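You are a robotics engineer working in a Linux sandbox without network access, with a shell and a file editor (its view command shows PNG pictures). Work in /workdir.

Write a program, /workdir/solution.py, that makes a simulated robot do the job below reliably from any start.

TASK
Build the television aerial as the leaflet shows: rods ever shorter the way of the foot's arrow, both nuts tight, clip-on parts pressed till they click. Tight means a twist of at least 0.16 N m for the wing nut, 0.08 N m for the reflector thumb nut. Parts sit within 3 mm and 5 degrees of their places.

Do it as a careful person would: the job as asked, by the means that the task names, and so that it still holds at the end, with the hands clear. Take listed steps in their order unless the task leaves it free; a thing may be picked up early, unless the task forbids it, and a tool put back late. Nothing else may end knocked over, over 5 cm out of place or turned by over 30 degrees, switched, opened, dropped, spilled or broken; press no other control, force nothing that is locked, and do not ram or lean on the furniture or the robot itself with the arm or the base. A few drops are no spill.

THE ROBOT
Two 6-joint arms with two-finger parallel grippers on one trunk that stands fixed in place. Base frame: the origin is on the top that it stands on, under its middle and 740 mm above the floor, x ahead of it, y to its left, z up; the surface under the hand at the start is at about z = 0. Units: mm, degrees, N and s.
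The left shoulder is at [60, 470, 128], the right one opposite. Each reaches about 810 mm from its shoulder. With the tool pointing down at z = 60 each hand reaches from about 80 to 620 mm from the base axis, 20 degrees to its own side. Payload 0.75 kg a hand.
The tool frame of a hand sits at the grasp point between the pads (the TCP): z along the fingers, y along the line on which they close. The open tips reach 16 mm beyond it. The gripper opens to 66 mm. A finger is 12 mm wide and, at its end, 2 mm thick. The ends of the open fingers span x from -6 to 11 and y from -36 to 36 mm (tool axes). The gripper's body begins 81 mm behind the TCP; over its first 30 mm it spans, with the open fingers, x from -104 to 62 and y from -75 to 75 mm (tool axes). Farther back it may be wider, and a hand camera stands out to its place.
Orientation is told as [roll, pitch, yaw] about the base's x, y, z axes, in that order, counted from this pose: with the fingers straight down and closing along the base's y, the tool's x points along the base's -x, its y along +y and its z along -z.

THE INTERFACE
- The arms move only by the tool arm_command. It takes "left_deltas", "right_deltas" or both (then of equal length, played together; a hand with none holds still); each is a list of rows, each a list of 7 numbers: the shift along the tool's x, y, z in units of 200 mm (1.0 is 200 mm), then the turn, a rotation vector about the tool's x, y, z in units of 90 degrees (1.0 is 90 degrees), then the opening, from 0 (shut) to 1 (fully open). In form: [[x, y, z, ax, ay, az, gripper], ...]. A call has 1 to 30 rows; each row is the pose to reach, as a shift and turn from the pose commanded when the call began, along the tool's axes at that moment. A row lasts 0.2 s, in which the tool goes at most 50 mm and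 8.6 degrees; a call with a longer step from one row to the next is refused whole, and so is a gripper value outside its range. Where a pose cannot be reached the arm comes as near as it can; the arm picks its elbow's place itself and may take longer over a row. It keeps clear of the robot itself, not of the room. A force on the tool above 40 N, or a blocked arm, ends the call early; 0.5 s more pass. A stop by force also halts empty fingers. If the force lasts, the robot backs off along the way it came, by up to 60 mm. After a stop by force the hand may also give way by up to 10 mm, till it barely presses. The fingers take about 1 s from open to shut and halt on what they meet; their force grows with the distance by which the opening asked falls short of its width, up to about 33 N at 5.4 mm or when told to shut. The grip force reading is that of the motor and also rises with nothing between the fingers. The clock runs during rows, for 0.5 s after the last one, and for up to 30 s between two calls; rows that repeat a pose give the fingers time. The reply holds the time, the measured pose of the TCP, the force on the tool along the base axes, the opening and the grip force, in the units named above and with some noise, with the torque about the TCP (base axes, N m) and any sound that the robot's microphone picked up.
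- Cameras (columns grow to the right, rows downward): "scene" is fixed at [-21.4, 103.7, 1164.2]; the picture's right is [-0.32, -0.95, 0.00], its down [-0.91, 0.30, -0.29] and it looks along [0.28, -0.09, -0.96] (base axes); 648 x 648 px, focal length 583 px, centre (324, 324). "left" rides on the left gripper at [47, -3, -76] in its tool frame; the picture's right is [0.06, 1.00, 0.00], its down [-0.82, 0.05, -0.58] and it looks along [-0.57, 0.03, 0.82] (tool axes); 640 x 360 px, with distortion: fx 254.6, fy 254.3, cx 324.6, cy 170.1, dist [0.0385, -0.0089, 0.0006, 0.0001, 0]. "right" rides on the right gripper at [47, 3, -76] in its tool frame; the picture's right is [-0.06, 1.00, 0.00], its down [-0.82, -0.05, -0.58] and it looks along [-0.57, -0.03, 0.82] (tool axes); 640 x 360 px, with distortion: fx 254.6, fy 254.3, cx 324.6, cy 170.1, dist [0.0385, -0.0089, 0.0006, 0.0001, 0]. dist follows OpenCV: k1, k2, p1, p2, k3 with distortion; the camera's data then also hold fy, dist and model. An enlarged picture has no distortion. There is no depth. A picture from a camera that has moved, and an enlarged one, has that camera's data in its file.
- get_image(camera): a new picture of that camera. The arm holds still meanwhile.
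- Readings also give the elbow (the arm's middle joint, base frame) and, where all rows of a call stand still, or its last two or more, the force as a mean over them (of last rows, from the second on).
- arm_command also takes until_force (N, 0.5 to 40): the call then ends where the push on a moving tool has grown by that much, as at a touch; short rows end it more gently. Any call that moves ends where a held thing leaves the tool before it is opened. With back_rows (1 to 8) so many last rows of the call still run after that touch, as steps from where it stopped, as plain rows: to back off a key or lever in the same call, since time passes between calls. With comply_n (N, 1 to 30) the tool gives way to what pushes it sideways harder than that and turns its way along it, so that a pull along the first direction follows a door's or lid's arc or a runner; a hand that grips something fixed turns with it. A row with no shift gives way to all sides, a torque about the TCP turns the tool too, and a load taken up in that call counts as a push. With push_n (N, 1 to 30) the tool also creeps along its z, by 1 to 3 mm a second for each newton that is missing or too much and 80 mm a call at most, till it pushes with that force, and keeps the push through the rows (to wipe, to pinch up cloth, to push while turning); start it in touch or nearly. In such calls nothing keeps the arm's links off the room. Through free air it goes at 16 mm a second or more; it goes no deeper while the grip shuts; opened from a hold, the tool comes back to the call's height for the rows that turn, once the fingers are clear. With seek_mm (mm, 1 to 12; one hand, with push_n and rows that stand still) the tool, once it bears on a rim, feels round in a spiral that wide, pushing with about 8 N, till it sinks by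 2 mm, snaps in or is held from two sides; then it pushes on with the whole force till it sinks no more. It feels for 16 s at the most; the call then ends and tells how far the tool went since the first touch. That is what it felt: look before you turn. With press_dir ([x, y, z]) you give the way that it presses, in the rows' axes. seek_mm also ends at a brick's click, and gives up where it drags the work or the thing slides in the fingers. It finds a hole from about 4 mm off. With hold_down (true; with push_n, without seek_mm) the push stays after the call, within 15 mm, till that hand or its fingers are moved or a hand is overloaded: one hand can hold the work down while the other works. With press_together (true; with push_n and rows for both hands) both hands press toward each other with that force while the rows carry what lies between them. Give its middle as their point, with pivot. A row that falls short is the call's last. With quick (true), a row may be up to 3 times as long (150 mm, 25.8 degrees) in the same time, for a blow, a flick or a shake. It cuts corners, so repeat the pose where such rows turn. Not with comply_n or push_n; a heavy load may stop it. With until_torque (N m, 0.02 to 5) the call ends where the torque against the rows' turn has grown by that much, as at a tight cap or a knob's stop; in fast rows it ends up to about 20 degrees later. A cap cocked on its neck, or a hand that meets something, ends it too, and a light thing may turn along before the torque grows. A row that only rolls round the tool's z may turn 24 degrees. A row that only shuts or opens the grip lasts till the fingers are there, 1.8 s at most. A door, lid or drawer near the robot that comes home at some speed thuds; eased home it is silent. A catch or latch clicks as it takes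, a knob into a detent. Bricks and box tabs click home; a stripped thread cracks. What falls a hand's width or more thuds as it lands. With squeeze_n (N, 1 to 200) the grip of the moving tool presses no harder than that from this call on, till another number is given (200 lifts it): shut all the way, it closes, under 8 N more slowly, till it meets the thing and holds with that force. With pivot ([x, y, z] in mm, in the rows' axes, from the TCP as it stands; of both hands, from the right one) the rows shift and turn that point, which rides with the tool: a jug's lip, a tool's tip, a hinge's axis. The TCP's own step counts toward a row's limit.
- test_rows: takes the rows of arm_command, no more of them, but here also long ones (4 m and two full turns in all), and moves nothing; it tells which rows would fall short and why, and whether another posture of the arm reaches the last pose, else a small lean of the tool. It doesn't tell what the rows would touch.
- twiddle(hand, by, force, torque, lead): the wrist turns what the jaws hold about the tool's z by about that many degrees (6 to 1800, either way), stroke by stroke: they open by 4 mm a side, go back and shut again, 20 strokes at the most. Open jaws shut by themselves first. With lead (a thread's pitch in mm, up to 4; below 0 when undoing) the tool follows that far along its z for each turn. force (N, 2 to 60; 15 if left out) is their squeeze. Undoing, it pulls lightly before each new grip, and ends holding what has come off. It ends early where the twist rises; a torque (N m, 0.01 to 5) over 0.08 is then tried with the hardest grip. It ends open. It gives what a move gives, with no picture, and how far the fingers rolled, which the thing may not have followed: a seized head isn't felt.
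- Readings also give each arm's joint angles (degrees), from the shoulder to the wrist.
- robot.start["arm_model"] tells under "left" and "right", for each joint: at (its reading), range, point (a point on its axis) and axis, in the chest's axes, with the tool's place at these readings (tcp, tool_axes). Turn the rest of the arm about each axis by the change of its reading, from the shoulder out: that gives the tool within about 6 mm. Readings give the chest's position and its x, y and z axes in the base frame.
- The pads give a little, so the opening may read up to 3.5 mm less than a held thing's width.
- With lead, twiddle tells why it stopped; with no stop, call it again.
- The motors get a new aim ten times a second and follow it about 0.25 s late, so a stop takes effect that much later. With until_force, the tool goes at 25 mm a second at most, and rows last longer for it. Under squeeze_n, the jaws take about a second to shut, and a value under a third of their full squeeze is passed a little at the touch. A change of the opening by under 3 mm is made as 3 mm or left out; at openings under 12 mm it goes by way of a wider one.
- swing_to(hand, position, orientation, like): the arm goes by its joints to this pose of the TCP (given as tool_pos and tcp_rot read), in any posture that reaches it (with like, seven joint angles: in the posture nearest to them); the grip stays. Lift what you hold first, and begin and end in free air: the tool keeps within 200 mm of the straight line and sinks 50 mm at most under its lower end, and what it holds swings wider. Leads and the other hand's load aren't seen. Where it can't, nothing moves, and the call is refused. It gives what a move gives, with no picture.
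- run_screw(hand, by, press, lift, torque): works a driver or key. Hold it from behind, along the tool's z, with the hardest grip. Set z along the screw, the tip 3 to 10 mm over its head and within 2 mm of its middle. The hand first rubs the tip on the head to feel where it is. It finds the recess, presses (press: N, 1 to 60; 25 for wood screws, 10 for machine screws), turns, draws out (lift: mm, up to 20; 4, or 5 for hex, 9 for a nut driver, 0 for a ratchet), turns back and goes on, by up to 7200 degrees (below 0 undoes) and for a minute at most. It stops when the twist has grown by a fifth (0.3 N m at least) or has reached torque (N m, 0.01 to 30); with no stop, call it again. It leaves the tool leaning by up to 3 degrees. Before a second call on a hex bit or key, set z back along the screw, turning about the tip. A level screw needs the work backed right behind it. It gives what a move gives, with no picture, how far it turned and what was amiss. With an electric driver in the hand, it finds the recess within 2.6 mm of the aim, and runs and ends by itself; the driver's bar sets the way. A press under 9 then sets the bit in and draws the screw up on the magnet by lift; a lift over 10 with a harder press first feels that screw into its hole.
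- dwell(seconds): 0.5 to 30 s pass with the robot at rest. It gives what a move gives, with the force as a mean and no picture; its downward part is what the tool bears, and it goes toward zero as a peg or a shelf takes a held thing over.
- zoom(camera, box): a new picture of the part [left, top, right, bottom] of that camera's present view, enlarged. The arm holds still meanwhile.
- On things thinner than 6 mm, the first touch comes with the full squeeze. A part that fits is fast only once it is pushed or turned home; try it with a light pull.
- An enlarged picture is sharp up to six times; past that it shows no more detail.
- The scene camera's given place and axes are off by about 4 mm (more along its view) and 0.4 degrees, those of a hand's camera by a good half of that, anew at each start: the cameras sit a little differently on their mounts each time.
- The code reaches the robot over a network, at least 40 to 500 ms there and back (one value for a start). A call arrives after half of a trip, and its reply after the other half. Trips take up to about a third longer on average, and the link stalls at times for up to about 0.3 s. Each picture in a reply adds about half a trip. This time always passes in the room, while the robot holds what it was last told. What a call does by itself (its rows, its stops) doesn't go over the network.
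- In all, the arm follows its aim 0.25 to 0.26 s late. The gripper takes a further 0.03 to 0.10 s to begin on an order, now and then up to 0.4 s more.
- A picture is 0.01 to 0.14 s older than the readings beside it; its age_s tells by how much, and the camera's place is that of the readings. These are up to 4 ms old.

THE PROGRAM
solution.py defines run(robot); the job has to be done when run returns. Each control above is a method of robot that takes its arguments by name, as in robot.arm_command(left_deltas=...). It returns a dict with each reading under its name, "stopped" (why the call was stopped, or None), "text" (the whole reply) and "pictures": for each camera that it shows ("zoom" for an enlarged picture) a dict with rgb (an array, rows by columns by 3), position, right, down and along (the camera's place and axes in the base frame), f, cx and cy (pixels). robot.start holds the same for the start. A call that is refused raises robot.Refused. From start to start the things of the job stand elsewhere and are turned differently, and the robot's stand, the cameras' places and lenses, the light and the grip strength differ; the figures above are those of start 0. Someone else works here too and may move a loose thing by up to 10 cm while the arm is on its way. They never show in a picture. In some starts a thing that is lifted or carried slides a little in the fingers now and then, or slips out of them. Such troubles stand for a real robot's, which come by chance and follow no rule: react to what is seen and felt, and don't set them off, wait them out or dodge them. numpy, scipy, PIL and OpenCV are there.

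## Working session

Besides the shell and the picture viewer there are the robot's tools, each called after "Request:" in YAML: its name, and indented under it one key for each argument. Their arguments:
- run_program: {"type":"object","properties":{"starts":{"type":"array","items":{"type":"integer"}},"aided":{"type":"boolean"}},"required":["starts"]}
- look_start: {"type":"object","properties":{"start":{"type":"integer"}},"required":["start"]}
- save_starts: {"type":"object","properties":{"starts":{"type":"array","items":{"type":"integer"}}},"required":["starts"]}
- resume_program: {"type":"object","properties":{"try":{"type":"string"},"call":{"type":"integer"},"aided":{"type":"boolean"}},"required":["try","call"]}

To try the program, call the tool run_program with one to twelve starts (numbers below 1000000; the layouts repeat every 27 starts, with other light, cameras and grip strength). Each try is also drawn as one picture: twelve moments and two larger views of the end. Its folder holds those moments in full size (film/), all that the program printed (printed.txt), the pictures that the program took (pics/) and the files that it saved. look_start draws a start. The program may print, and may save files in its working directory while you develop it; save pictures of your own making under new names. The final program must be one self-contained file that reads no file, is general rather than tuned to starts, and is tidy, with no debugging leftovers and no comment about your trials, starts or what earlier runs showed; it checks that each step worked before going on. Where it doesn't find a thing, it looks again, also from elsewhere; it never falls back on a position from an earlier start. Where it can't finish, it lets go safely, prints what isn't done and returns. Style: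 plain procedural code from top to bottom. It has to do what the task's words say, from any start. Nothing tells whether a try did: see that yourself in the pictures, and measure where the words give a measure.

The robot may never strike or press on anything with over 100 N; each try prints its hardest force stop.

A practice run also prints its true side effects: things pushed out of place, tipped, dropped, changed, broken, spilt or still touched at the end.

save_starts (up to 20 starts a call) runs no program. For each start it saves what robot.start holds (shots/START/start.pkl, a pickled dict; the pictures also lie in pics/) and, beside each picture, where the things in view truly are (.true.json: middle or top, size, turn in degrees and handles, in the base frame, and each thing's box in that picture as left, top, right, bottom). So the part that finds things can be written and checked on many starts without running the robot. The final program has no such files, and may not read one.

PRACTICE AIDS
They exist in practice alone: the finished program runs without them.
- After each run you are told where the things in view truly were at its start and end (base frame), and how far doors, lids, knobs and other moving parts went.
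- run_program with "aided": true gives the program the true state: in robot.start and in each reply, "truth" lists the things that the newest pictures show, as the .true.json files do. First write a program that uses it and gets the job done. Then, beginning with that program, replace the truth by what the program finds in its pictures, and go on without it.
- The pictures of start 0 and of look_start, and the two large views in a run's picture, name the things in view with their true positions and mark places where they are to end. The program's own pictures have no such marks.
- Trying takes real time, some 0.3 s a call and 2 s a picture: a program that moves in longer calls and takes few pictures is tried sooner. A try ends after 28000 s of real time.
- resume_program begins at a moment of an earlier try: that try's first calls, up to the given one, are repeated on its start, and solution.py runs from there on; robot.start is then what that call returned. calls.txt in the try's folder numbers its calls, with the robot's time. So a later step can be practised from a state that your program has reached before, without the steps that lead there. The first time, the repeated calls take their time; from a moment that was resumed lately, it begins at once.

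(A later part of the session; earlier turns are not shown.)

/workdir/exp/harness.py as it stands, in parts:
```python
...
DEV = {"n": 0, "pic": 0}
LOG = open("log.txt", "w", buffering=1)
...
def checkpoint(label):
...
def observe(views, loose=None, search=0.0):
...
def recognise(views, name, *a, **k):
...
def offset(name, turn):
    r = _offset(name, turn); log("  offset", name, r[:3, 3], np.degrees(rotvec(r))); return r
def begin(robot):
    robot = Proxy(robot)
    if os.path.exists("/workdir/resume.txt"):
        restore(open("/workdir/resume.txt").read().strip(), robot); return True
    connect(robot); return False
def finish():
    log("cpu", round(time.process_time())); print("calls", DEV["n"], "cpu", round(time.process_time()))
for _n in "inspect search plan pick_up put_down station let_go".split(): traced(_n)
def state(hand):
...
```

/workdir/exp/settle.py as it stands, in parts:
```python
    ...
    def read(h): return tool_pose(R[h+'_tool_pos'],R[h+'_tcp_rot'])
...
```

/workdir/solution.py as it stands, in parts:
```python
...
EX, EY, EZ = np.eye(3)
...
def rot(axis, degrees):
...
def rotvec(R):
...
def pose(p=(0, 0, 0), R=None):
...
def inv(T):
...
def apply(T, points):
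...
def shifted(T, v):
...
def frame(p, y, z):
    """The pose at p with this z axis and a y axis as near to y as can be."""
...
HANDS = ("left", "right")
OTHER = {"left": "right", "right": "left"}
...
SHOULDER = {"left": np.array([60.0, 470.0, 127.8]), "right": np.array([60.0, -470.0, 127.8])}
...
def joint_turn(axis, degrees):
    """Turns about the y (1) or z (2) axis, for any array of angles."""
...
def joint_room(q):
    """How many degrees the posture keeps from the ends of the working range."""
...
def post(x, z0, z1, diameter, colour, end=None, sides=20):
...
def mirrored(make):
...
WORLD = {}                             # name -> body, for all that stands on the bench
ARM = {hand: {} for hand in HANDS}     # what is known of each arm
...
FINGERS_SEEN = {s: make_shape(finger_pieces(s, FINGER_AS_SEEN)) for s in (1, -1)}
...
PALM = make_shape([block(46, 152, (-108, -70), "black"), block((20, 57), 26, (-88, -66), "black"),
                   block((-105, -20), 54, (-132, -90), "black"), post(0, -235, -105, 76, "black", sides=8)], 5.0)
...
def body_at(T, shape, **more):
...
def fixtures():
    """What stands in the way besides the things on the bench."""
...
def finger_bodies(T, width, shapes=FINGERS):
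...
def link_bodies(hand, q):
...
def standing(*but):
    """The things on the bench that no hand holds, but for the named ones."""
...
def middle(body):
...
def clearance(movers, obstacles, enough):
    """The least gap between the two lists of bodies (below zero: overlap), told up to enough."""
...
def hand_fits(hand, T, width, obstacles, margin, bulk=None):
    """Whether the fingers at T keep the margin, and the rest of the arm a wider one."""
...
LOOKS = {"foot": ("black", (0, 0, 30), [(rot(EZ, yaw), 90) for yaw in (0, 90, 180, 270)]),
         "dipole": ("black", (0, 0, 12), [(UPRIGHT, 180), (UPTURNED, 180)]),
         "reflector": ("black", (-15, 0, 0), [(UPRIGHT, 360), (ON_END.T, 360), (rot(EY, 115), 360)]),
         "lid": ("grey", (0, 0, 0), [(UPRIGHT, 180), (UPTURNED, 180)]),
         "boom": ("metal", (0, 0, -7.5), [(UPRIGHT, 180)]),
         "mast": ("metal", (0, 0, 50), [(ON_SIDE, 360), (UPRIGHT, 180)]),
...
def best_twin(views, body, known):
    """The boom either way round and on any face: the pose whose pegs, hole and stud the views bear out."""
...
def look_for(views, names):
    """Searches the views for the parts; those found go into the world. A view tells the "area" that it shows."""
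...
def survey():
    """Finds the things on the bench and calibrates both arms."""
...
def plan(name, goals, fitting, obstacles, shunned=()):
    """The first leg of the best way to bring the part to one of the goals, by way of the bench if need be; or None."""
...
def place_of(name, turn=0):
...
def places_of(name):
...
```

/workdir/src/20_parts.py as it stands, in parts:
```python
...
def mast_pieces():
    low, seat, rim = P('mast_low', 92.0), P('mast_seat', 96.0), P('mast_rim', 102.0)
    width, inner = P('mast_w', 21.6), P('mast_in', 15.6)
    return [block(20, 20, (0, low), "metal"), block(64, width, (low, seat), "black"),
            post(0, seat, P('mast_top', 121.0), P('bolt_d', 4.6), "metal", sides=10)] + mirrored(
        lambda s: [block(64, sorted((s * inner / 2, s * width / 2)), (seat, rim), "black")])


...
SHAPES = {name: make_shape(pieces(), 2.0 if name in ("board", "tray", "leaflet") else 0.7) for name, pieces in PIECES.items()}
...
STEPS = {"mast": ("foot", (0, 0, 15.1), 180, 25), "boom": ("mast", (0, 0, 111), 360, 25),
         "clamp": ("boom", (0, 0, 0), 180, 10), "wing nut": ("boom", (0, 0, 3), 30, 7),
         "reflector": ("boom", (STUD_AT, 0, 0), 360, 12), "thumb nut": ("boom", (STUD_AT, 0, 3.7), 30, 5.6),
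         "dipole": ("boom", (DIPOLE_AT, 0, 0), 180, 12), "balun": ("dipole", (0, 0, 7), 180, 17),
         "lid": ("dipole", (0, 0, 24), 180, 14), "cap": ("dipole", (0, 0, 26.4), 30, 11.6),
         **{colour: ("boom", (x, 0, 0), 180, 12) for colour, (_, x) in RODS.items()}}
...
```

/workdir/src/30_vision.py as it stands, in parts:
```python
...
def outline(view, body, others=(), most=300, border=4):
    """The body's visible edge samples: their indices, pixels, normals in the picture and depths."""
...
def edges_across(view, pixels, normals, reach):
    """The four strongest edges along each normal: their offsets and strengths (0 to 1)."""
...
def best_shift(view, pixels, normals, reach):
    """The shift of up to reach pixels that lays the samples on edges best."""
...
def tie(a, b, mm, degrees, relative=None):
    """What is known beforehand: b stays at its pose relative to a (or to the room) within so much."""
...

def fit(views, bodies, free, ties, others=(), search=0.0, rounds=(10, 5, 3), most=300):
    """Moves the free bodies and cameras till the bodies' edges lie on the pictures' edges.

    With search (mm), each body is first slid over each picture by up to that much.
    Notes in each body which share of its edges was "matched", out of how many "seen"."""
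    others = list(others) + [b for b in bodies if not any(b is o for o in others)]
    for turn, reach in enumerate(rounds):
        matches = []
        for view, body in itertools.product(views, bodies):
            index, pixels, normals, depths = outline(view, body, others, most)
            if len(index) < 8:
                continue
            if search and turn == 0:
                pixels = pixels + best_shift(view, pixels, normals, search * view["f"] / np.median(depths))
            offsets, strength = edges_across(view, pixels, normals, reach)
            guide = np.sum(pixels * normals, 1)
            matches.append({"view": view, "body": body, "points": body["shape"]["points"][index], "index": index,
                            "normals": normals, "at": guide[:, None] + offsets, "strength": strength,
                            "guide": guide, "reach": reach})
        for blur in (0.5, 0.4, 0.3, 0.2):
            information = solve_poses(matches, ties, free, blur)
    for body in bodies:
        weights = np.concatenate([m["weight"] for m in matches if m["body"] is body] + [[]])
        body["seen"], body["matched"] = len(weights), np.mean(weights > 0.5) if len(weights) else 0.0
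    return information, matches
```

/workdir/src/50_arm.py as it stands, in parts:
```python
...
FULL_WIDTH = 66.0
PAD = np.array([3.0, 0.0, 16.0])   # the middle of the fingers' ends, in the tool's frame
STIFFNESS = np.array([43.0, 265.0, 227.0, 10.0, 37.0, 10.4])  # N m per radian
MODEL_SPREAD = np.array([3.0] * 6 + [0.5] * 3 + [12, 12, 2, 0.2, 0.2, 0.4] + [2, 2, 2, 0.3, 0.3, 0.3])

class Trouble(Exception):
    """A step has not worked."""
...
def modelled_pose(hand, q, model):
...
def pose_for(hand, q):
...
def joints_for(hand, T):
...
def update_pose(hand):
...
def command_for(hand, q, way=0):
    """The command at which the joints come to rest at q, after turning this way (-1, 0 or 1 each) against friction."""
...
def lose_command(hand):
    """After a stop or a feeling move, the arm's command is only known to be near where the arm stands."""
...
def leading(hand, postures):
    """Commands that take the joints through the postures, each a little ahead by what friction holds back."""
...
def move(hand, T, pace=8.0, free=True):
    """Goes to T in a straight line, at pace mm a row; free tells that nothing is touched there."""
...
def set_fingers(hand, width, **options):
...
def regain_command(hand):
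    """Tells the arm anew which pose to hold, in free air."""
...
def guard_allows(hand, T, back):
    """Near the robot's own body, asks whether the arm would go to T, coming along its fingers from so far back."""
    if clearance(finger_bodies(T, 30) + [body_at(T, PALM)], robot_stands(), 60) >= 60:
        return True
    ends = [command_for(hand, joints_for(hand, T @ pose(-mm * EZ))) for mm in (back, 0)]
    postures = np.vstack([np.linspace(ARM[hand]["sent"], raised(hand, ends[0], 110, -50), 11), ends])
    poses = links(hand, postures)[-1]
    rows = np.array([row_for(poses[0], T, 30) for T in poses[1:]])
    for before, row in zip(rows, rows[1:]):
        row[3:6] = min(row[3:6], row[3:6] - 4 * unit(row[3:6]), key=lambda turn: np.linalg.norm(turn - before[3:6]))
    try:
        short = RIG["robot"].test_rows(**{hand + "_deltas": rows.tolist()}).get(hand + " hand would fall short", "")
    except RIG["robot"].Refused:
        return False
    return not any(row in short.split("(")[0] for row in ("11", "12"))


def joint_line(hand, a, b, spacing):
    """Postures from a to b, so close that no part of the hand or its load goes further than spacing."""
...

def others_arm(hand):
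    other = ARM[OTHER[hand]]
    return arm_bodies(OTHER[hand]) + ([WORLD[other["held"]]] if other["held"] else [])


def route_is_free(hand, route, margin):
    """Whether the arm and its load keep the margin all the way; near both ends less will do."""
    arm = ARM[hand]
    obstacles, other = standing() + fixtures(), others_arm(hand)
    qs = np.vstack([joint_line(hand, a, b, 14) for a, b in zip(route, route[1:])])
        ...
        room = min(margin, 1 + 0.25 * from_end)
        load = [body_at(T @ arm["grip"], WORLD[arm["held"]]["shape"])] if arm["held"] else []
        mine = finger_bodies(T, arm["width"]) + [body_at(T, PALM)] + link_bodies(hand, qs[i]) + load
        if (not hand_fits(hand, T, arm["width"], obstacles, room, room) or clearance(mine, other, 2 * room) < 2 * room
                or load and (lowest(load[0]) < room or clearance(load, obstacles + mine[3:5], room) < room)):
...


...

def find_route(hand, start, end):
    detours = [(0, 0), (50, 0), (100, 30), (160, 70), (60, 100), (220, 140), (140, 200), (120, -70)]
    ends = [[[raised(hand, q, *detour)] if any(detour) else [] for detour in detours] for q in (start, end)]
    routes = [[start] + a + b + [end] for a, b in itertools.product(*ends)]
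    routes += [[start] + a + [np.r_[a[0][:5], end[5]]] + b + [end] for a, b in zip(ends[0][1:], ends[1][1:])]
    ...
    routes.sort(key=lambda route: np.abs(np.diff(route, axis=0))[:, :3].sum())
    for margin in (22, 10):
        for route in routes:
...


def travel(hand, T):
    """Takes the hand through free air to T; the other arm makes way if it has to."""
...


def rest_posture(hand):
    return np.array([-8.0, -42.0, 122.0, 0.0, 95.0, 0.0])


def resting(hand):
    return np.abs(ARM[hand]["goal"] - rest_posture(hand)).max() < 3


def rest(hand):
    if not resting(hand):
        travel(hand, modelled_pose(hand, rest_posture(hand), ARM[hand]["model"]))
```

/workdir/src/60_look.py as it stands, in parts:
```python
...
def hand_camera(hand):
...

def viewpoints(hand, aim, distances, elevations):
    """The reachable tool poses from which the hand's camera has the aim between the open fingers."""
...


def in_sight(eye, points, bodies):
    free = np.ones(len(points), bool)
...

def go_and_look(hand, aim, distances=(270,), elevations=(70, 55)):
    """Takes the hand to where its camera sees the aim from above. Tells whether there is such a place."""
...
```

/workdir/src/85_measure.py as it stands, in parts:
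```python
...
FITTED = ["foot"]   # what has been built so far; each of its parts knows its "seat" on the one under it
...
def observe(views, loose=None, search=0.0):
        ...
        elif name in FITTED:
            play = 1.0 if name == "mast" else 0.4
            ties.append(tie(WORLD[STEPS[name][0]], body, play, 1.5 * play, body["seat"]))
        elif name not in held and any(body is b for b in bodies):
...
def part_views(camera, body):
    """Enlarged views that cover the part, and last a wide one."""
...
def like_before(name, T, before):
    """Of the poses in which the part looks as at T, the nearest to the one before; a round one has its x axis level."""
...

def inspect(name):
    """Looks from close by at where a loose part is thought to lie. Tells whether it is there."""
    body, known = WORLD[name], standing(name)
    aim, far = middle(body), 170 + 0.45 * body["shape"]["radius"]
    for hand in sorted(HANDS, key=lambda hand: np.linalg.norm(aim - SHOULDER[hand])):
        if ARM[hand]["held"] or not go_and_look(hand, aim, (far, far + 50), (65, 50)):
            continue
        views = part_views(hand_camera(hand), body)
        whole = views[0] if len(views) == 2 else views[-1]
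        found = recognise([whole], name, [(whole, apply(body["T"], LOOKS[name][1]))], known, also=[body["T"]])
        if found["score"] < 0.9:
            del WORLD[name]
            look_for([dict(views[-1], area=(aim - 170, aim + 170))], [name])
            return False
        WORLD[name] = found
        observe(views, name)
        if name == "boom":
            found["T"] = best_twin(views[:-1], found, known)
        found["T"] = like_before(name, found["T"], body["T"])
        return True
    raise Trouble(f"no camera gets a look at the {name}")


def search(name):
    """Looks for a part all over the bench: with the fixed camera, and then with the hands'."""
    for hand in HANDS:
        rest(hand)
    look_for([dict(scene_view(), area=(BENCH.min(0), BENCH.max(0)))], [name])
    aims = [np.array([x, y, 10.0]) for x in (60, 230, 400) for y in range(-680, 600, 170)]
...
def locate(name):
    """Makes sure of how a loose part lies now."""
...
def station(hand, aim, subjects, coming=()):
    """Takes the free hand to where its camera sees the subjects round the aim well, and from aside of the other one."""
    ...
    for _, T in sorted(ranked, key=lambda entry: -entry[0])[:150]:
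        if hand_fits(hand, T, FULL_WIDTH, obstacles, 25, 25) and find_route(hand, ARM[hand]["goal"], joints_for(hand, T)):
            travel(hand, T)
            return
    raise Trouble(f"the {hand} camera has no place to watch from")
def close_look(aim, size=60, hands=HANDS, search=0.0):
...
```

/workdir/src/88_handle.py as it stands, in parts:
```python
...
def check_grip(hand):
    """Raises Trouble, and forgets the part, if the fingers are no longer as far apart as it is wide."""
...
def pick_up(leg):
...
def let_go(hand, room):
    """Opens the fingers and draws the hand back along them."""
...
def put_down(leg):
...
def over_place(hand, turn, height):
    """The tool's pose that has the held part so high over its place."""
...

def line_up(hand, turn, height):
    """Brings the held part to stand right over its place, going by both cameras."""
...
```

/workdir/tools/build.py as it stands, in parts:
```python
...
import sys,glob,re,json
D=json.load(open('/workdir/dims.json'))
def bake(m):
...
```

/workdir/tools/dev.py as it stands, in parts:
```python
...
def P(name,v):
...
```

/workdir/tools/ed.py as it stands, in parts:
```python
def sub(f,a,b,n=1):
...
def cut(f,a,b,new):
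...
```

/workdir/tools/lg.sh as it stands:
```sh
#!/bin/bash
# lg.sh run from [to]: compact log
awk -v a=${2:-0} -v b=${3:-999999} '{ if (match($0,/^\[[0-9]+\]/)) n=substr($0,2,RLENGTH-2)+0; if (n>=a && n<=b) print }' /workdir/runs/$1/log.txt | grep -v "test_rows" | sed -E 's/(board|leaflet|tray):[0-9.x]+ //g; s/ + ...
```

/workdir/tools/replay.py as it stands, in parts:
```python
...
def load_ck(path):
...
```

View /workdir/pics/m.png

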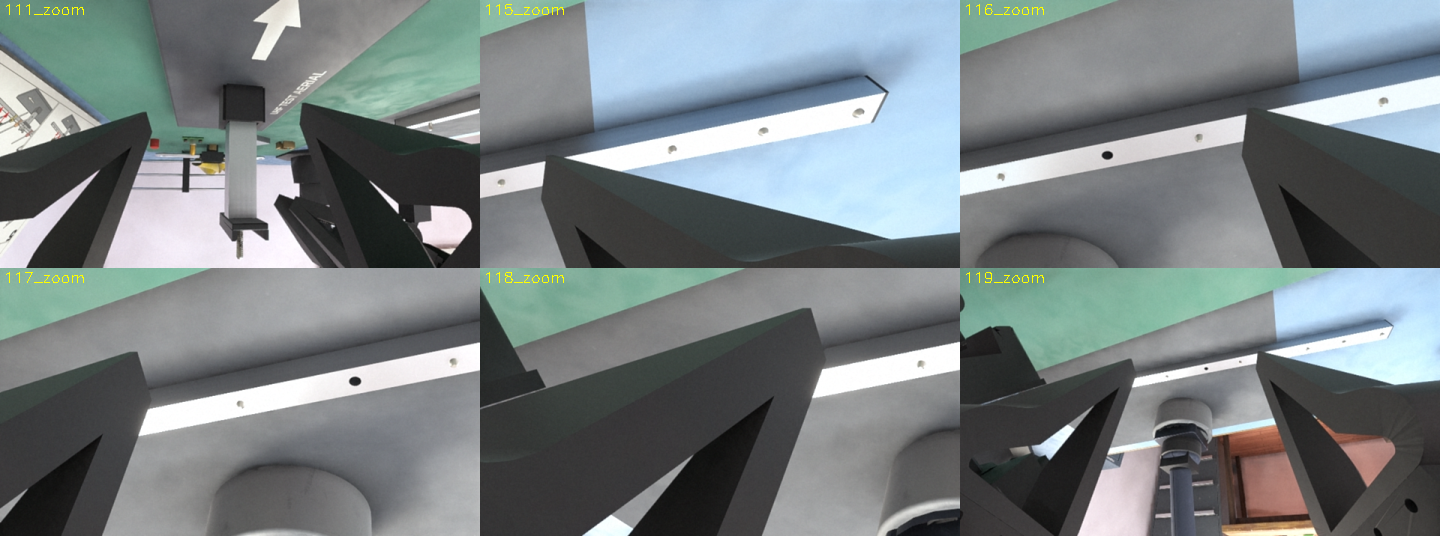

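```bash
cd /workdir; cat > /tmp/e.py <<'EOF'
import sys, json; sys.path.insert(0,'tools')
from ed import *
d=json.load(open('dims.json')); d.update(bolt_d=5.0, stud_d=4.0); json.dump(d,open('dims.json','w'))
sub('src/20_parts.py','''post(0, seat, P('mast_top', 121.0), P('bolt_d', 4.6), "metal", sides=10)] + mirrored(''',
 '''post(0, seat, 119, P('bolt_d', 4.6), "metal", sides=12), post(0, 119, 121, 4, "metal", sides=12)] + mirrored(''')
cut('src/30_vision.py','        for view, body in itertools.product(views, bodies):','            offsets, strength = edges_across(view, pixels, normals, reach)',
'''        for view, body, index, pixels, normals in outlines(views, bodies, others, most, search * (turn == 0)):
''')
sub('src/30_vision.py','''def fit(views,''','''def outlines(views, bodies, others, most, search):
    """Each body's outline in each view, slid by up to search mm onto the edges there; a "group" slides as one."""
    for view in views:
        groups = {}
        for body in bodies:
            line = outline(view, body, others, most)
            if len(line[0]) >= 8:
                groups.setdefault(body.get("group", id(body)), []).append((body, *line))
        for group in groups.values():
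            pixels, normals, depths = (np.concatenate([line[k] for line in group]) for k in (2, 3, 4))
            shift = best_shift(view, pixels, normals, search * view["f"] / np.median(depths)) if search else 0
            for body, index, pixels, normals, _ in group:
                yield view, body, index, pixels + shift, normals


def fit(views,''')
sub('src/30_vision.py','''    With search (mm), each body is first slid over each picture by up to that much.
''','')
sub('src/85_measure.py','''            play = 1.0 if name == "mast" else 0.4
            ties.append(tie(WORLD[STEPS[name][0]], body, play, 1.5 * play, body["seat"]))''',
'''            ties.append(tie(WORLD[STEPS[name][0]], body, 0.3, 1.0 if name == "mast" else 0.6, body["seat"]))''')
cut('src/60_look.py','def viewpoints(','def in_sight(','''def viewpoints(hand, aim, distances, elevations, points=()):
    """The reachable tool poses from which the hand's camera sees the aim, and as many of the points as can be."""
    arm, poses = ARM[hand], []
    rays = [inv(arm["mount"] @ pose(R=rot(EX, pitch))) for pitch in ((8, 21) if len(points) else (8,))]
    for distance, elevation, azimuth, ray in itertools.product(distances, elevations, range(0, 360, 20), rays):
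        back = rot(EZ, azimuth) @ rot(EY, -elevation) @ EX
        T = frame(aim + distance * back, rot(EZ, azimuth) @ EY, -back)
        poses.append(T @ joint_turn(2, np.arange(0, 360, 30)) @ ray)
    poses = np.concatenate(poses)
    qs = joints_for(hand, poses)
    poses, qs = poses[joint_room(qs) > 3], qs[joint_room(qs) > 3]
    cost = np.abs(qs - arm["q"]) @ [1, 1, 1, 0.5, 0.5, 0.2] + 8 * np.maximum(15 - joint_room(qs), 0) + 1.5 * np.abs(qs[:, 3])
    if len(points):
        screens = [body for body in standing() + fixtures() if np.linalg.norm(middle(body) - aim) < 120 + body["shape"]["radius"]]
        cost += [700 * (1 - seen_share(hand, T, FULL_WIDTH, points, screens)) for T in poses]
    return poses[np.argsort(cost)]


def seen_share(hand, T, width, points, screens):
    """Which share of the points the hand's camera would see with the tool at T."""
    camera = T @ ARM[hand]["mount"]
    local = apply(inv(camera), points)
    inside = np.all(np.abs(local[:, :2]) < local[:, 2:] * [1.05, 0.6], 1)
    return np.mean(inside & in_sight(camera[:3, 3], points, finger_bodies(T, width - 3, FINGERS_SEEN) + screens))


''')
cut('src/60_look.py','def go_and_look(','            return True','''def go_and_look(hand, aim, distances=(270,), elevations=(70, 55), points=()):
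    """Takes the hand to where its camera sees the aim from above. Tells whether there is such a place."""
    if ARM[hand]["opening"] < FULL_WIDTH and not ARM[hand]["held"]:
        set_fingers(hand, FULL_WIDTH)
    obstacles = standing() + fixtures()
    for T in viewpoints(hand, aim, distances, elevations, points)[:80]:
        if (T[2, 3] > 135 and hand_fits(hand, T, FULL_WIDTH, obstacles, 30)
                and in_sight((T @ ARM[hand]["mount"])[:3, 3], np.array([aim + 30 * EZ]), fixtures()).all()
                and guard_allows(hand, T, 0) and try_travel(hand, T)):
''')
sub('src/50_arm.py','''    for margin in (22, 10):''','''    for margin in (22, 10, 4):''')
sub('src/50_arm.py','''def find_route(hand, start, end):
''','''def find_route(hand, start, end):
    if clearance(arm_at(hand, end), others_arm(hand), 18) < 18:
        return None
''')
sub('src/50_arm.py','''def others_arm(hand):''','''def arm_at(hand, q):
    """The fingers, the palm and the two links of the arm in this posture, and then what it holds."""
    arm, T = ARM[hand], pose_for(hand, q)
    load = [body_at(T @ arm["grip"], SHAPES[arm["held"]])] if arm["held"] else []
    return finger_bodies(T, arm["width"]) + [body_at(T, PALM)] + link_bodies(hand, q) + load


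def others_arm(hand):''')
cut('src/50_arm.py','''    other = ARM[OTHER[hand]]
    return arm_bodies''','def route_is_free','''    return arm_at(OTHER[hand], ARM[OTHER[hand]]["q"])


''')
sub('src/50_arm.py','''        load = [body_at(T @ arm["grip"], WORLD[arm["held"]]["shape"])] if arm["held"] else []
        mine = finger_bodies(T, arm["width"]) + [body_at(T, PALM)] + link_bodies(hand, qs[i]) + load
''','''        mine = arm_at(hand, qs[i])
        load = mine[5:]
''')
cut('src/50_arm.py','def travel(hand, T):','def rest_posture','''def try_travel(hand, T, ask_for_way=True):
    """Takes the hand through free air to T; the other arm makes way if it has to. Tells whether there is a way."""
    arm, other = ARM[hand], OTHER[hand]
    if not arm["known"]:
        regain_command(hand)
    end = joints_for(hand, T)
    if np.abs(end - arm["goal"]).max() < 0.5:
        return True
    if np.linalg.norm(T[:3, 3] - arm["T"][:3, 3]) > 100:
        arm["trim"] = np.eye(4)
        update_pose(hand)
        end = joints_for(hand, T)
    route = find_route(hand, arm["goal"], end)
    if route is None and ask_for_way and not ARM[other]["held"] and not resting(other):
        route = try_travel(other, rest_pose(other), False) and find_route(hand, arm["goal"], end)
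    if not route:
        return False
    postures = []
    for a, b in zip(route, route[1:]):
        shares = np.linspace(0, 1, len(joint_line(hand, a, b, 24 if arm["held"] else 32)) + 3)[1:]
        postures += [a + (b - a) * (0.5 - 0.5 * np.cos(np.pi * t)) for t in shares]
    follow(hand, postures)
    if np.abs(arm["q"] - end).max() > 4:
        lose_command(hand)
        raise Trouble(f"the {hand} arm has not arrived")
    return True


def travel(hand, T):
    if not try_travel(hand, T):
        raise Trouble(f"the {hand} arm has no free way")


''')
cut('src/50_arm.py','def rest_posture','def resting','''def rest_pose(hand):
    return modelled_pose(hand, REST, ARM[hand]["model"])


''')
sub('src/50_arm.py','rest_posture(hand)).max() < 3','REST).max() < 3')
sub('src/50_arm.py','travel(hand, modelled_pose(hand, rest_posture(hand), ARM[hand]["model"]))','travel(hand, rest_pose(hand))')
sub('src/50_arm.py','''STIFFNESS = np.array([43.0, 265.0, 227.0, 10.0, 37.0, 10.4])  # N m per radian
''','''REST = np.array([-8.0, -42.0, 122.0, 0.0, 95.0, 0.0])
STIFFNESS = np.array([43.0, 265.0, 227.0, 10.0, 37.0, 10.4])  # N m per radian
''')
cut('src/85_measure.py','def inspect(name):','def search(name)','''def inspect(name):
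    """Looks from close by at where a loose part is thought to lie. Tells whether it is there."""
    body, known = WORLD[name], standing(name)
    aim, far, before = middle(body), 170 + 0.45 * body["shape"]["radius"], body["T"]
    points = apply(before, body["shape"]["probes"][::1 + len(body["shape"]["probes"]) // 50])
    for hand in sorted(HANDS, key=lambda hand: np.linalg.norm(aim - SHOULDER[hand])):
        if ARM[hand]["held"] or not go_and_look(hand, aim, (far, far + 50), (65, 50), points):
            continue
        views = part_views(hand_camera(hand), body)
        whole = views[0] if len(views) == 2 else views[-1]
        observe(views, name, search=4)
        if body["shape"]["radius"] < 60 or body["matched"] < 0.8:
            found = recognise([whole], name, [(whole, apply(before, LOOKS[name][1]))], known, also=[before, body["T"]])
            if found["score"] < 0.9 and body["matched"] < 0.8:
                del WORLD[name]
                look_for([dict(views[-1], area=(aim - 170, aim + 170))], [name])
                return False
            if found["score"] >= 0.9:
                body["T"] = found["T"]
                observe(views, name)
        if name == "boom":
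            body["T"] = best_twin(views[:-1], body, known)
        body["T"] = like_before(name, body["T"], before)
        return True
    raise Trouble(f"no camera gets a look at the {name}")


''')
sub('src/85_measure.py','''        if hand_fits(hand, T, FULL_WIDTH, obstacles, 25, 25) and find_route(hand, ARM[hand]["goal"], joints_for(hand, T)):
            travel(hand, T)
            return''','''        if hand_fits(hand, T, FULL_WIDTH, obstacles, 25, 25) and guard_allows(hand, T, 0) and try_travel(hand, T):
            return''')
s=open('src/88_handle.py').read()
s=s[:s.index('def line_up(')]+'''def beside_place(hand, turn):
    """A pose of the tool a little over and beside the place, from which its camera sees where the part is to go."""
    arm, name = ARM[hand], ARM[hand]["held"]
    parent, _, _, entry = STEPS[name]
    aim, points = apply(place_of(name), entry * EZ), apply(WORLD[parent]["T"], SHAPES[parent]["probes"])
    points = points[np.argsort(np.linalg.norm(points - aim, axis=1))[:120:2]]
    over, obstacles, options = over_place(hand, turn, entry + 14), standing() + fixtures(), []
    for mm, angle in [(0, 0), *itertools.product((14, 26), range(0, 360, 45))]:
        T = shifted(over, mm * rot(EZ, angle) @ EX)
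        load = [body_at(T @ arm["grip"], SHAPES[name])]
        if hand_fits(hand, T, arm["width"], obstacles, 7, 9) and clearance(load, obstacles, 7) >= 7:
            options.append((seen_share(hand, T, arm["width"], points, load + [WORLD[n] for n in FITTED]) - mm / 250, T))
    return max(options, key=lambda option: option[0], default=(0, over))[1]


def take_aim(hand, turn):
    """Measures with both cameras how the held part stands to its place, and brings it over that."""
    name = ARM[hand]["held"]
    entry = STEPS[name][3]
    close_look((apply(place_of(name), entry * EZ) + apply(WORLD[name]["T"], (entry - 14) * EZ)) / 2, search=4)
    move(hand, over_place(hand, turn, entry + 10), 4.0)
    check_grip(hand)


def bring_to_place(leg):
    name, hand = leg["name"], leg["hold"]["hand"]
    parent, _, _, entry = STEPS[name]
    turn = round(np.degrees(rotvec(inv(place_of(name)) @ leg["to"])[2]) / 30) * 30
    travel(hand, beside_place(hand, turn))
    check_grip(hand)
    seated = over_place(hand, turn, 0)
    coming = finger_bodies(seated, FULL_WIDTH) + [body_at(seated, PALM), body_at(place_of(name, turn), SHAPES[name])]
    station(OTHER[hand], apply(place_of(name), entry * EZ), [WORLD[name], WORLD[parent]], coming)
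    return turn


def lower_into_place(hand, turn, enough, tries=14):
    """Lowers the part gently till it is no more than so high over its place, lifting it a little where it catches."""
    name, caught, aside = ARM[hand]["held"], 0, np.zeros(3)
    height = STEPS[name][3]
    while caught < tries:
        aim = max(height - 8, enough - 7)
        move(hand, shifted(over_place(hand, turn, aim), aside), 1.5, free=False)
        check_grip(hand)
        reached = offset(name, turn)[2, 3]
        if reached < enough:
            return True
        if reached > height - 3:
            caught += 1
            aside = 0.55 * max(caught - 3, 0) ** 0.6 * rot(EZ, 137.5 * caught) @ EX
            move(hand, shifted(over_place(hand, turn, reached + 4), aside), 3.0)
        height = min(reached, height)
    return False
'''
open('src/88_handle.py','w').write(s)
sub('exp/harness.py','def begin(robot):','''_follow = follow
def follow(hand, postures, free=True):
    a = ARM[hand]; q0, b0 = a["q"], a["bias"]; way = np.sign(np.round(leading(hand, postures)[-1] - command_for(hand, postures[-1]), 3))
    _follow(hand, postures, free)
    DEV.setdefault("moves", []).append(dict(hand=hand, q0=q0, goal=postures[-1], q=a["q"], way=way, bias=b0, free=free, n=len(postures), held=a["held"], known=a["known"], F=a["force"], call=DEV["n"]))
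def begin(robot):''')
sub('exp/harness.py','def finish():\n','def finish():\n    pickle.dump(DEV.get("moves"), open("moves.pkl", "wb"))\n')
sub('exp/harness.py','"inspect search plan pick_up put_down station let_go"','"inspect search plan pick_up put_down station let_go lower_into_place"')
EOF
cat tools/ed.py; python /tmp/e.py && cat > exp/t8.py <<'EOF'
def fetch(name):
    for i in range(6):
        locate(name)
        leg = plan(name, places_of(name), True, standing(name) + fixtures())
        try: pick_up(leg)
        except Trouble as e:
            if "lie as" not in str(e): raise
            continue
        if leg["last"]: break
        put_down(leg)
    turn = bring_to_place(leg); hand = leg["hold"]["hand"]; ARM[hand]["turn"] = turn
    take_aim(hand, turn); offset(name, turn); checkpoint("over_" + name)
    return hand, turn
def release(hand, name, turn):
    let_go(hand, 5)
    WORLD[name].update(seat=pose(STEPS[name][1], rot(EZ, turn)), group="aerial"); FITTED.append(name)
    close_look(apply(place_of(name), STEPS[name][3] * EZ)); offset(name, turn)
    WORLD[name]["T"] = WORLD[name]["T"] @ pose(R=rot(EZ, -turn)); WORLD[name]["seat"] = pose(STEPS[name][1])
    checkpoint(name)
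def run(robot):
    try:
        if not begin(robot): survey(); checkpoint("survey")
        for name in ("mast", "boom", "clamp"):
            if name in FITTED: continue
            hand, turn = fetch(name)
            close_look(apply(place_of(name), STEPS[name][3] * EZ)); offset(name, turn)
            ok = lower_into_place(hand, turn, 1.2); state(hand)
            if not ok: close_look(apply(place_of(name), STEPS[name][3] * EZ)); offset(name, turn); return finish()
            release(hand, name, turn)
        fetch("wing nut")
    except Exception: traceback.print_exc(); traceback.print_exc(file=LOG)
    finish()
EOF
python tools/build.py exp/harness.py exp/t8.py && python -c "import ast;ast.parse(open('solution.py').read())" && python -m pyflakes solution.py 2>/dev/null | head; cat > /tmp/r.py <<'EOF'
import sys; sys.path.insert(0,'/workdir/tools')
from replay import *
load_ck('/workdir/runs/021_start0/ck_mast.pkl')
b=WORLD['boom']; t=time.time(); pts=apply(b['T'],b['shape']['probes'][::1+len(b['shape']['probes'])//50])
v=viewpoints('right',middle(b),(265,315),(65,50),pts); print(len(v),time.time()-t,[round(seen_share('right',T,66,pts,standing()),2) for T in v[:10]])
load_ck('/workdir/runs/021_start1/ck_over_boom.pkl'); t=time.time(); print(beside_place('left',0)[:3,3]-over_place('left',0,39)[:3,3],time.time()-t)
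EOF
OMP_NUM_THREADS=1 python /tmp/r.py
```

```text
def sub(f,a,b,n=1):
    s=open(f).read(); assert a in s,(f,a); open(f,'w').write(s.replace(a,b) if n==0 else s.replace(a,b,n))
def cut(f,a,b,new):
    s=open(f).read(); i=s.index(a); j=s.index(b,i) if b else len(s); open(f,'w').write(s[:i]+new+s[j:])
2149 lines
1051 0.5114860534667969 [np.float64(0.69), np.float64(0.67), np.float64(0.69), np.float64(0.62), np.float64(0.6), np.float64(0.6), np.float64(0.71), np.float64(0.71), np.float64(0.71), np.float64(0.62)]
[26.  0.  0.] 0.053954362869262695
```

Request:
run_program:
  starts: [0,1,4]

```text
start 0: the program ran to its end; ended at 168 s after 95 calls; force stops 0; side effects: none; picture: runs/022_start0/film.png
truly, at the start (base frame, mm): aerial boom middle [103.0, -77.0, 12.0], turned -95.0 degrees; boom clamp middle [158.0, -344.0, 10.0], turned 174.0 degrees; reflector grid middle [411.0, 456.0, 58.0], turned 97.0 degrees; balun board middle [400.0, 285.0, 24.0], turned -90.0 degrees; aerial mast middle [151.0, 312.0, 15.0], turned 7.0 degrees; wing nut middle [229.0, -373.0, 15.0], turned 19.0 degrees; red aerial rod middle [385.0, -330.0, 21.0], turned -90.0 degrees; orange aerial rod middle [385.0, -225.0, 21.0], turned -90.0 degrees; yellow aerial rod middle [385.0, -400.0, 21.0], turned -90.0 degrees; green aerial rod middle [385.0, -295.0, 21.0], turned -90.0 degrees; blue aerial rod middle [385.0, -365.0, 21.0], turned -90.0 degrees; white aerial rod middle [385.0, -260.0, 21.0], turned -90.0 degrees; reflector thumb nut middle [177.0, -306.0, 15.0], turned -132.0 degrees; dipole loop middle [360.0, 350.0, 26.0], turned -90.0 degrees; grey dipole lid middle [298.0, 257.0, 13.0], turned -127.0 degrees; red dust cap middle [469.0,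 307.0, 17.0], turned 77.0 degrees
truly, at the end (base frame, mm): aerial boom middle [103.0, -77.0, 12.0], turned -95.0 degrees; boom clamp middle [158.0, -344.0, 10.0], turned 174.0 degrees; reflector grid middle [411.0, 456.0, 58.0], turned 97.0 degrees; balun board middle [400.0, 285.0, 24.0], turned -90.0 degrees; aerial mast middle [365.0, 30.0, 84.0], turned 90.0 degrees; wing nut middle [229.0, -373.0, 15.0], turned 19.0 degrees; red aerial rod middle [385.0, -330.0, 21.0], turned -90.0 degrees; orange aerial rod middle [385.0, -225.0, 21.0], turned -90.0 degrees; yellow aerial rod middle [385.0, -400.0, 21.0], turned -90.0 degrees; green aerial rod middle [385.0, -295.0, 21.0], turned -90.0 degrees; blue aerial rod middle [385.0, -365.0, 21.0], turned -90.0 degrees; white aerial rod middle [385.0, -260.0, 21.0], turned -90.0 degrees; reflector thumb nut middle [177.0, -306.0, 15.0], turned -132.0 degrees; dipole loop middle [360.0, 350.0, 26.0], turned -90.0 degrees; grey dipole lid middle [298.0, 257.0, 13.0], turned -127.0 degrees; red dust cap middle [469.0, 307.0, 17.0], turned 77.0 degrees
Traceback (most recent call last):
  File "solution.py", line 2142, in run
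    hand, turn = fetch(name)
                 ~~~~~^^^^^^
  File "solution.py", line 2122, in fetch
    try: pick_up(leg)
         ~~~~~~~^^^^^
  File "solution.py", line 2068, in g
    try: r = f(*a, **k)
             ~^^^^^^^^^
  File "solution.py", line 1915, in pick_up
    name, hold = leg["name"], leg["hold"]
                 ~~~^^^^^^^^
TypeError: 'NoneType' object is not subscriptable
calls 95 cpu 37

start 1: the program ran to its end; ended at 396 s after 207 calls; force stops 0; side effects: none; picture: runs/022_start1/film.png
truly, at the start (base frame, mm): aerial boom middle [205.0, 20.0, 20.0], turned -90.0 degrees; boom clamp middle [113.0, -293.0, 6.0], turned -138.0 degrees; reflector grid middle [388.0, 418.0, 58.0], turned -86.0 degrees; balun board middle [400.0, 285.0, 24.0], turned -90.0 degrees; aerial mast middle [168.0, 307.0, 18.0], turned 142.0 degrees; wing nut middle [213.0, -397.0, 15.0], turned 169.0 degrees; red aerial rod middle [385.0, -330.0, 21.0], turned -90.0 degrees; orange aerial rod middle [385.0, -225.0, 21.0], turned -90.0 degrees; yellow aerial rod middle [385.0, -400.0, 21.0], turned -90.0 degrees; green aerial rod middle [385.0, -295.0, 21.0], turned -90.0 degrees; blue aerial rod middle [385.0, -365.0, 21.0], turned -90.0 degrees; white aerial rod middle [385.0, -260.0, 21.0], turned -90.0 degrees; reflector thumb nut middle [273.0, -269.0, 15.0], turned 37.0 degrees; dipole loop middle [360.0, 350.0, 26.0], turned -90.0 degrees; grey dipole lid middle [315.0, 285.0, 13.0], turned -90.0 degrees; aerial foot middle [365.0, 30.0, 28.0], turned -90.0 degrees
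truly, at the end (base frame, mm): aerial boom middle [365.0, 31.0, 132.0], turned -90.0 degrees; boom clamp middle [365.0, 31.0, 132.0], turned 90.0 degrees; reflector grid middle [388.0, 418.0, 58.0], turned -86.0 degrees; balun board middle [400.0, 285.0, 24.0], turned -90.0 degrees; aerial mast middle [365.0, 30.0, 84.0], turned 90.0 degrees; wing nut middle [215.0, -398.0, 15.0], turned 169.0 degrees; red aerial rod middle [385.0, -330.0, 21.0], turned -90.0 degrees; orange aerial rod middle [385.0, -225.0, 21.0], turned -90.0 degrees; yellow aerial rod middle [385.0, -400.0, 21.0], turned -90.0 degrees; green aerial rod middle [385.0, -295.0, 21.0], turned -90.0 degrees; blue aerial rod middle [385.0, -365.0, 21.0], turned -90.0 degrees; white aerial rod middle [385.0, -260.0, 21.0], turned -90.0 degrees; reflector thumb nut middle [273.0, -269.0, 15.0], turned 37.0 degrees; dipole loop middle [360.0, 350.0, 26.0], turned -90.0 degrees; grey dipole lid middle [315.0, 285.0, 13.0], turned -90.0 degrees; red dust cap middle [508.0, 296.0, 17.0], turned -93.0 degrees
Traceback (most recent call last):
  File "solution.py", line 2147, in run
    fetch("wing nut")
    ~~~~~^^^^^^^^^^^^
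  File "solution.py", line 2122, in fetch
    try: pick_up(leg)
         ~~~~~~~^^^^^
  File "solution.py", line 2068, in g
    try: r = f(*a, **k)
             ~^^^^^^^^^
  File "solution.py", line 1915, in pick_up
    name, hold = leg["name"], leg["hold"]
                 ~~~^^^^^^^^
TypeError: 'NoneType' object is not subscriptable
calls 207 cpu 52

start 4: the program ran to its end; ended at 312 s after 159 calls; force stops 0; side effects: none; picture: runs/022_start4/film.png
truly, at the start (base frame, mm): aerial boom middle [180.0, -2.0, 20.0], turned 119.0 degrees; boom clamp middle [123.0, -227.0, 6.0], turned -91.0 degrees; reflector grid middle [473.0, 415.0, 58.0], turned 90.0 degrees; balun board middle [520.0, 350.0, 21.0], turned -138.0 degrees; aerial mast middle [143.0, 318.0, 15.0], turned -62.0 degrees; wing nut middle [183.0, -364.0, 15.0], turned -170.0 degrees; red aerial rod middle [385.0, -330.0, 21.0], turned -90.0 degrees; orange aerial rod middle [385.0, -225.0, 21.0], turned -90.0 degrees; yellow aerial rod middle [385.0, -400.0, 21.0], turned -90.0 degrees; green aerial rod middle [385.0, -295.0, 21.0], turned -90.0 degrees; blue aerial rod middle [385.0, -365.0, 21.0], turned -90.0 degrees; white aerial rod middle [252.0, -334.0, 15.0], turned 177.0 degrees; reflector thumb nut middle [174.0, -299.0, 15.0], turned 167.0 degrees; dipole loop middle [360.0, 350.0, 26.0], turned -90.0 degrees; grey dipole lid middle [391.0, 285.0, 13.0], turned 3.0 degrees; red dust cap middle [481.0, 298.0, 17.0], turned -57.0 degrees
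truly, at the end (base frame, mm): aerial boom middle [201.0, -1.0, 20.0], turned 90.0 degrees; boom clamp middle [123.0, -227.0, 6.0], turned -91.0 degrees; reflector grid middle [473.0, 415.0, 58.0], turned 90.0 degrees; balun board middle [520.0, 350.0, 21.0], turned -138.0 degrees; aerial mast middle [365.0, 30.0, 84.0], turned 90.0 degrees; wing nut middle [183.0, -364.0, 15.0], turned -170.0 degrees; red aerial rod middle [385.0, -330.0, 21.0], turned -90.0 degrees; orange aerial rod middle [385.0, -225.0, 21.0], turned -90.0 degrees; yellow aerial rod middle [385.0, -400.0, 21.0], turned -90.0 degrees; green aerial rod middle [385.0, -295.0, 21.0], turned -90.0 degrees; blue aerial rod middle [385.0, -365.0, 21.0], turned -90.0 degrees; white aerial rod middle [252.0, -334.0, 15.0], turned 177.0 degrees; reflector thumb nut middle [174.0, -299.0, 15.0], turned 167.0 degrees; dipole loop middle [360.0, 350.0, 26.0], turned -90.0 degrees; grey dipole lid middle [391.0, 285.0, 13.0], turned 3.0 degrees; red dust cap middle [481.0, 298.0, 17.0], turned -57.0 degrees
Traceback (most recent call last):
  File "solution.py", line 2142, in run
    hand, turn = fetch(name)
                 ~~~~~^^^^^^
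  File "solution.py", line 2122, in fetch
    try: pick_up(leg)
         ~~~~~~~^^^^^
  File "solution.py", line 2068, in g
    try: r = f(*a, **k)
             ~^^^^^^^^^
  File "solution.py", line 1934, in pick_up
    move(hand, shifted(tool, 40 * EZ), 4.0)
    ~~~~^^^^^^^^^^^^^^^^^^^^^^^^^^^^^^^^^^^
  File "solution.py", line 840, in move
    follow(hand, postures, free)
    ~~~~~~^^^^^^^^^^^^^^^^^^^^^^
  File "solution.py", line 2105, in follow
    _follow(hand, postures, free)
    ~~~~~~~^^^^^^^^^^^^^^^^^^^^^^
  File "solution.py", line 823, in follow
    play(hand, commands + commands[-1:] * 2 + [command_for(hand, postures[-1])])
    ~~~~^^^^^^^^^^^^^^^^^^^^^^^^^^^^^^^^^^^^^^^^^^^^^^^^^^^^^^^^^^^^^^^^^^^^^^^^
  File "solution.py", line 806, in play
    raise Trouble(f"the {hand} arm was stopped: {reply['stopped']}")
<run_path>.Trouble: the left arm was stopped: stopped in row 8 (left hand): the held thing left the tool; the commanded pose is now the measured one
calls 159 cpu 47
```

```bash
cd /workdir; W=150 tools/lg.sh 022_start1 70 | grep -v "^ \|Traceback" | cut -c1-130 | head -100
```

```text
[72] observe left d[ 1.7 -1.67 -3.19]/0.3 foot:0.65x105 lid:0.90x79 mast:0.90x606 
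[72] grip [-0.33 0.12 -0.49] [ 1.07 -1.15 0.23] width 19.0
[72] > put_down leg(mast,left,w20,room 6,legs 2)
[75] > let_go left 6
[77] > inspect mast
[83] observe right d[0.58 0.69 2.33]/0.6 foot:0.78x96 boom:0.75x1258 mast:0.80x1459 moved [-1.21 0.62 0.39]/1.7
[83] < inspect True
[83] > plan mast [2] True [23]
[84] < plan leg(mast,right,w20,room 6,legs 1)
[84] > pick_up leg(mast,right,w20,room 6,legs 1)
[89] observe right d[ 0.47 -0.37 -0.17]/0.2 foot:0.72x689 dipole:0.79x1423 reflector:0.88x1212 lid:0.80x1440 boom:0.88x1442 balun:
[93] settle 3 calls, miss [-0.02 0.43 0.26] 0.2 bias [ 0.11 -0.05 -0.04 0.13 0.06 -0.02] F [-0.1 1.7 -3. ]
[94] settle 1 calls, miss [-0.75 -0.41 -0.43] 0.3 bias [ 0.11 -0.05 -0.04 0.13 0.06 -0.02] F [ 0.5 0.6 -0.8]
[98] observe right d[-0.1 0.56 0.7 ]/0.2 foot:0.94x127 dipole:0.74x408 reflector:0.91x392 lid:0.92x842 boom:0.93x411 balun:0.70x53
[98] grip [ 1.03 -0.05 1.04] [-0.14 -0.05 0.21] width 19.0
[100] > station left [373.02 36.71 48.11] [2] [4]
[107] observe left d[-0.65 0.34 -1.88]/0.1 right d[-0.52 0.17 1.3 ]/0.5 foot:0.84x1578 boom:0.88x305 red:0.77x516 orange:0.79x964 
[107] grip [ 1.39 -0.03 -0.02] [-0.14 0.19 0.27] width 19.0
[108] offset mast [ 0.13 0.29 33.67] [-0.18 0.02 0.14]
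[108] checkpoint over_mast
[112] observe left d[ 0.15 -0.26 0.13]/0.2 right d[ 0.32 -0.41 0.42]/0.2 foot:0.87x1431 boom:0.90x419 red:0.80x474 orange:0.84x882
[112] grip [ 1.35 -0.11 0.08] [0.13 0.16 0.17] width 19.0
[112] offset mast [ 0.05 0.49 33.97] [-0.34 0.08 0.36]
[112] > lower_into_place right 0 1.2
[113] offset mast [ 0.51 -0.2 16.52] [ 0.05 -0.12 -0.07]
[114] offset mast [-0.08 0.37 7.1 ] [-0.19 -0.12 -0.07]
[115] offset mast [-0.3 0.69 0.54] [ 0.16 -0.06 -0.19]
[115] < lower_into_place True
[115] lag [0.55 0.37 1.27] F [-0.5 3.1 2.1] M [-0.07 0.05 -0.05] w 19.0
[115] > let_go right 5
[121] observe left d[0.12 0.39 0.12]/0.0 right d[ 0.2 0.45 -0.42]/0.1 foot:0.84x1776 boom:0.79x505 red:0.72x479 orange:0.74x883 ye
[121] offset mast [-0.09 0.28 -0.14] [-0. -0.13 -0.42]
[121] checkpoint mast
[121] > inspect boom
[129] observe left d[-0.25 -0.82 -0.2 ]/0.3 boom:0.93x2435 clamp:0.87x445 wing nut:0.53x279 thumb nut:1.00x109 moved [-0.03 0.04 -
[129] < inspect True
[129] > plan boom [1] True [23]
[129] < plan leg(boom,left,w15,room 6,legs 1)
[129] > pick_up leg(boom,left,w15,room 6,legs 1)
[136] observe left d[-0.55 -3.52 -0.76]/1.4 foot:0.93x537 dipole:0.87x254 lid:0.98x955 boom:0.94x2000 moved [-0.61 -2.36 0.69]/0.3
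[138] settle 1 calls, miss [-0.68 -0.92 -0.95] 0.3 bias [-0.04 -0.09 0.06 -0.08 0.06 0.03] F [ 1.4 -4.1 0. ]
[139] settle 1 calls, miss [0.53 0.39 0.43] 0.1 bias [-0.04 -0.09 0.06 -0.08 0.06 0.03] F [ 0. -0.9 -0.9]
[143] observe left d[ 0.2 1.86 -0.67]/0.7 foot:0.96x356 boom:0.96x640 
[143] grip [-0.76 0.22 -0.07] [-0.18 -0.26 -0.04] width 14.6
[144] > station right [370.88 33.08 159.12] [2] [4]
[150] observe left d[-0.25 -0.27 -1.88]/0.2 right d[-0.46 0.45 -0.29]/0.2 foot:0.88x522 dipole:0.82x729 reflector:0.91x1002 lid:1.
[150] grip [-1. 0.17 0.4 ] [ 0.56 -0.38 -0.04] width 14.6
[151] offset boom [ 1.14 -0.74 32.61] [-0.07 -0.03 0.07]
[151] checkpoint over_boom
[155] observe left d[-0.27 0.03 0.69]/0.3 right d[-0.33 0.12 1.08]/0.2 foot:0.84x741 dipole:0.84x1065 reflector:0.90x1074 lid:0.94
[155] grip [-0.93 0.17 0.28] [ 0.41 -0.32 -0.03] width 14.6
[155] offset boom [ 2. -1.07 33.27] [-0.04 0.15 -0.09]
[155] > lower_into_place left 0 1.2
[156] offset boom [-1.46 0.28 13.45] [-0.27 0.41 0.03]
[157] offset boom [-0.8 -0.44 2.74] [ 0.03 0.12 -0.14]
[158] offset boom [-0.16 -0.36 0.27] [ 0.46 -0.65 0.15]
[158] < lower_into_place True
[158] lag [-0.41 0.26 5.36] F [-1. 1.5 3.1] M [-0.02 -0.04 0.02] w 14.6
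[158] > let_go left 5
[164] observe left d[-0.36 0.54 -0.12]/0.1 right d[-0.67 0.43 -0.59]/0.2 foot:0.83x838 dipole:0.85x1052 reflector:0.92x1230 lid:0.
[164] offset boom [-0.3 -0.13 -0. ] [ 0.12 0.09 -0.17]
[164] checkpoint boom
[164] > inspect clamp
[168] observe right d[-0.48 0.76 -0.96]/0.1 red:1.00x114 clamp:0.86x640 wing nut:0.67x267 moved [ 0.17 -0.23 -0.11]/0.5
[168] recognise clamp {'score': 1.2, 'edges': 0.82, 'colour': 0.77, 'shown': 1.0, 'seen': 320.0} off [0.3 0.6]
[168] observe right d[ 0.08 -0.03 -0.03]/0.0 red:1.00x114 clamp:0.86x640 wing nut:0.65x270 moved [ 0.03 -0.06 0.08]/0.1
[168] < inspect True
[168] > plan clamp [2] True [23]
[169] < plan leg(clamp,right,w22,room 6,legs 1)
[169] > pick_up leg(clamp,right,w22,room 6,legs 1)
[173] observe right d[-0.65 0.44 -0.67]/0.3 clamp:1.00x360 wing nut:0.74x271 thumb nut:0.96x77 moved [-0.23 0.05 -0.03]/0.2
[175] settle 1 calls, miss [ 0.41 0.2 -0.57] 0.2 bias [ 0.03 -0.17 -0.01 -0.03 0.04 -0.02] F [-1.6 -1.2 0.2]
[176] settle 1 calls, miss [-0.01 -0.15 -0.78] 0.1 bias [ 0.03 -0.17 -0.01 -0.03 0.04 -0.02] F [-1. -0.9 -0.9]
[180] observe right d[-0.32 0.22 0.94]/0.2 clamp:1.00x236 wing nut:0.70x246 
[180] grip [ 0.15 -0.06 0.7 ] [-0.06 0.54 0.1 ] width 21.3
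[183] > station left [372.6 35.9 144.12] [2] [4]
[189] observe left d[-0.27 -0.39 0.22]/0.3 right d[-0.88 -0.85 0.23]/0.3 foot:0.74x820 boom:0.91x1562 red:0.76x567 orange:0.84x100
[189] grip [-0.03 -0.2 0.92] [0.41 0.06 0.5 ] width 21.3
[190] offset clamp [-0.27 -0.71 17.05] [-0.02 -0.14 0.19]
[190] checkpoint over_clamp
[194] observe left d[-0.19 0. -0.03]/0.0 right d[-0.24 0.34 0.45]/0.1 foot:0.79x725 boom:0.91x1539 red:0.76x576 orange:0.84x869 ye
[194] grip [-0.03 -0.21 0.89] [ 0.52 -0.04 0.64] width 21.3
[194] offset clamp [-0.18 -0.6 17.36] [-0.13 -0.18 0.12]
[194] > lower_into_place right 0 1.2
[195] offset clamp [0.77 0.32 2.61] [-0.01 0.1 -0.01]
[196] offset clamp [-0.67 0.17 0.34] [ 0.18 0.6 -0.17]
[196] < lower_into_place True
[196] lag [0.09 0.57 5.53] F [2.4 3.1 6. ] M [-0.04 0.09 0.02] w 21.3
[196] > let_go right 5
[202] observe left d[0.1 0.14 0.03]/0.1 right d[ 0.13 -0.26 -0.24]/0.1 foot:0.77x829 boom:0.90x1538 red:0.73x580 orange:0.87x1211 
[202] offset clamp [ 0. -0.09 0. ] [ 0.01 -0.05 -0.04]
[202] checkpoint clamp
[202] > inspect wing nut
[207] observe right d[-1.05 1.11 0.39]/0.8 red:0.85x406 yellow:0.87x500 green:0.87x318 blue:0.89x440 white:0.90x60 wing nut:0.68x5
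[207] recognise wing nut {'score': 1.2, 'edges': 0.8, 'colour': 0.81, 'shown': 1.0, 'seen': 279.0} off [ 2.9 15. ]
[207] observe right d[0.3 0.01 0.4 ]/0.1 red:0.85x395 yellow:0.87x500 green:0.88x300 blue:0.89x440 white:0.93x54 wing nut:0.83x554
[207] < inspect True
[207] > plan wing nut [12] True [23]
[207] > pick_up None
TypeError: 'NoneType' object is not subscriptable
```

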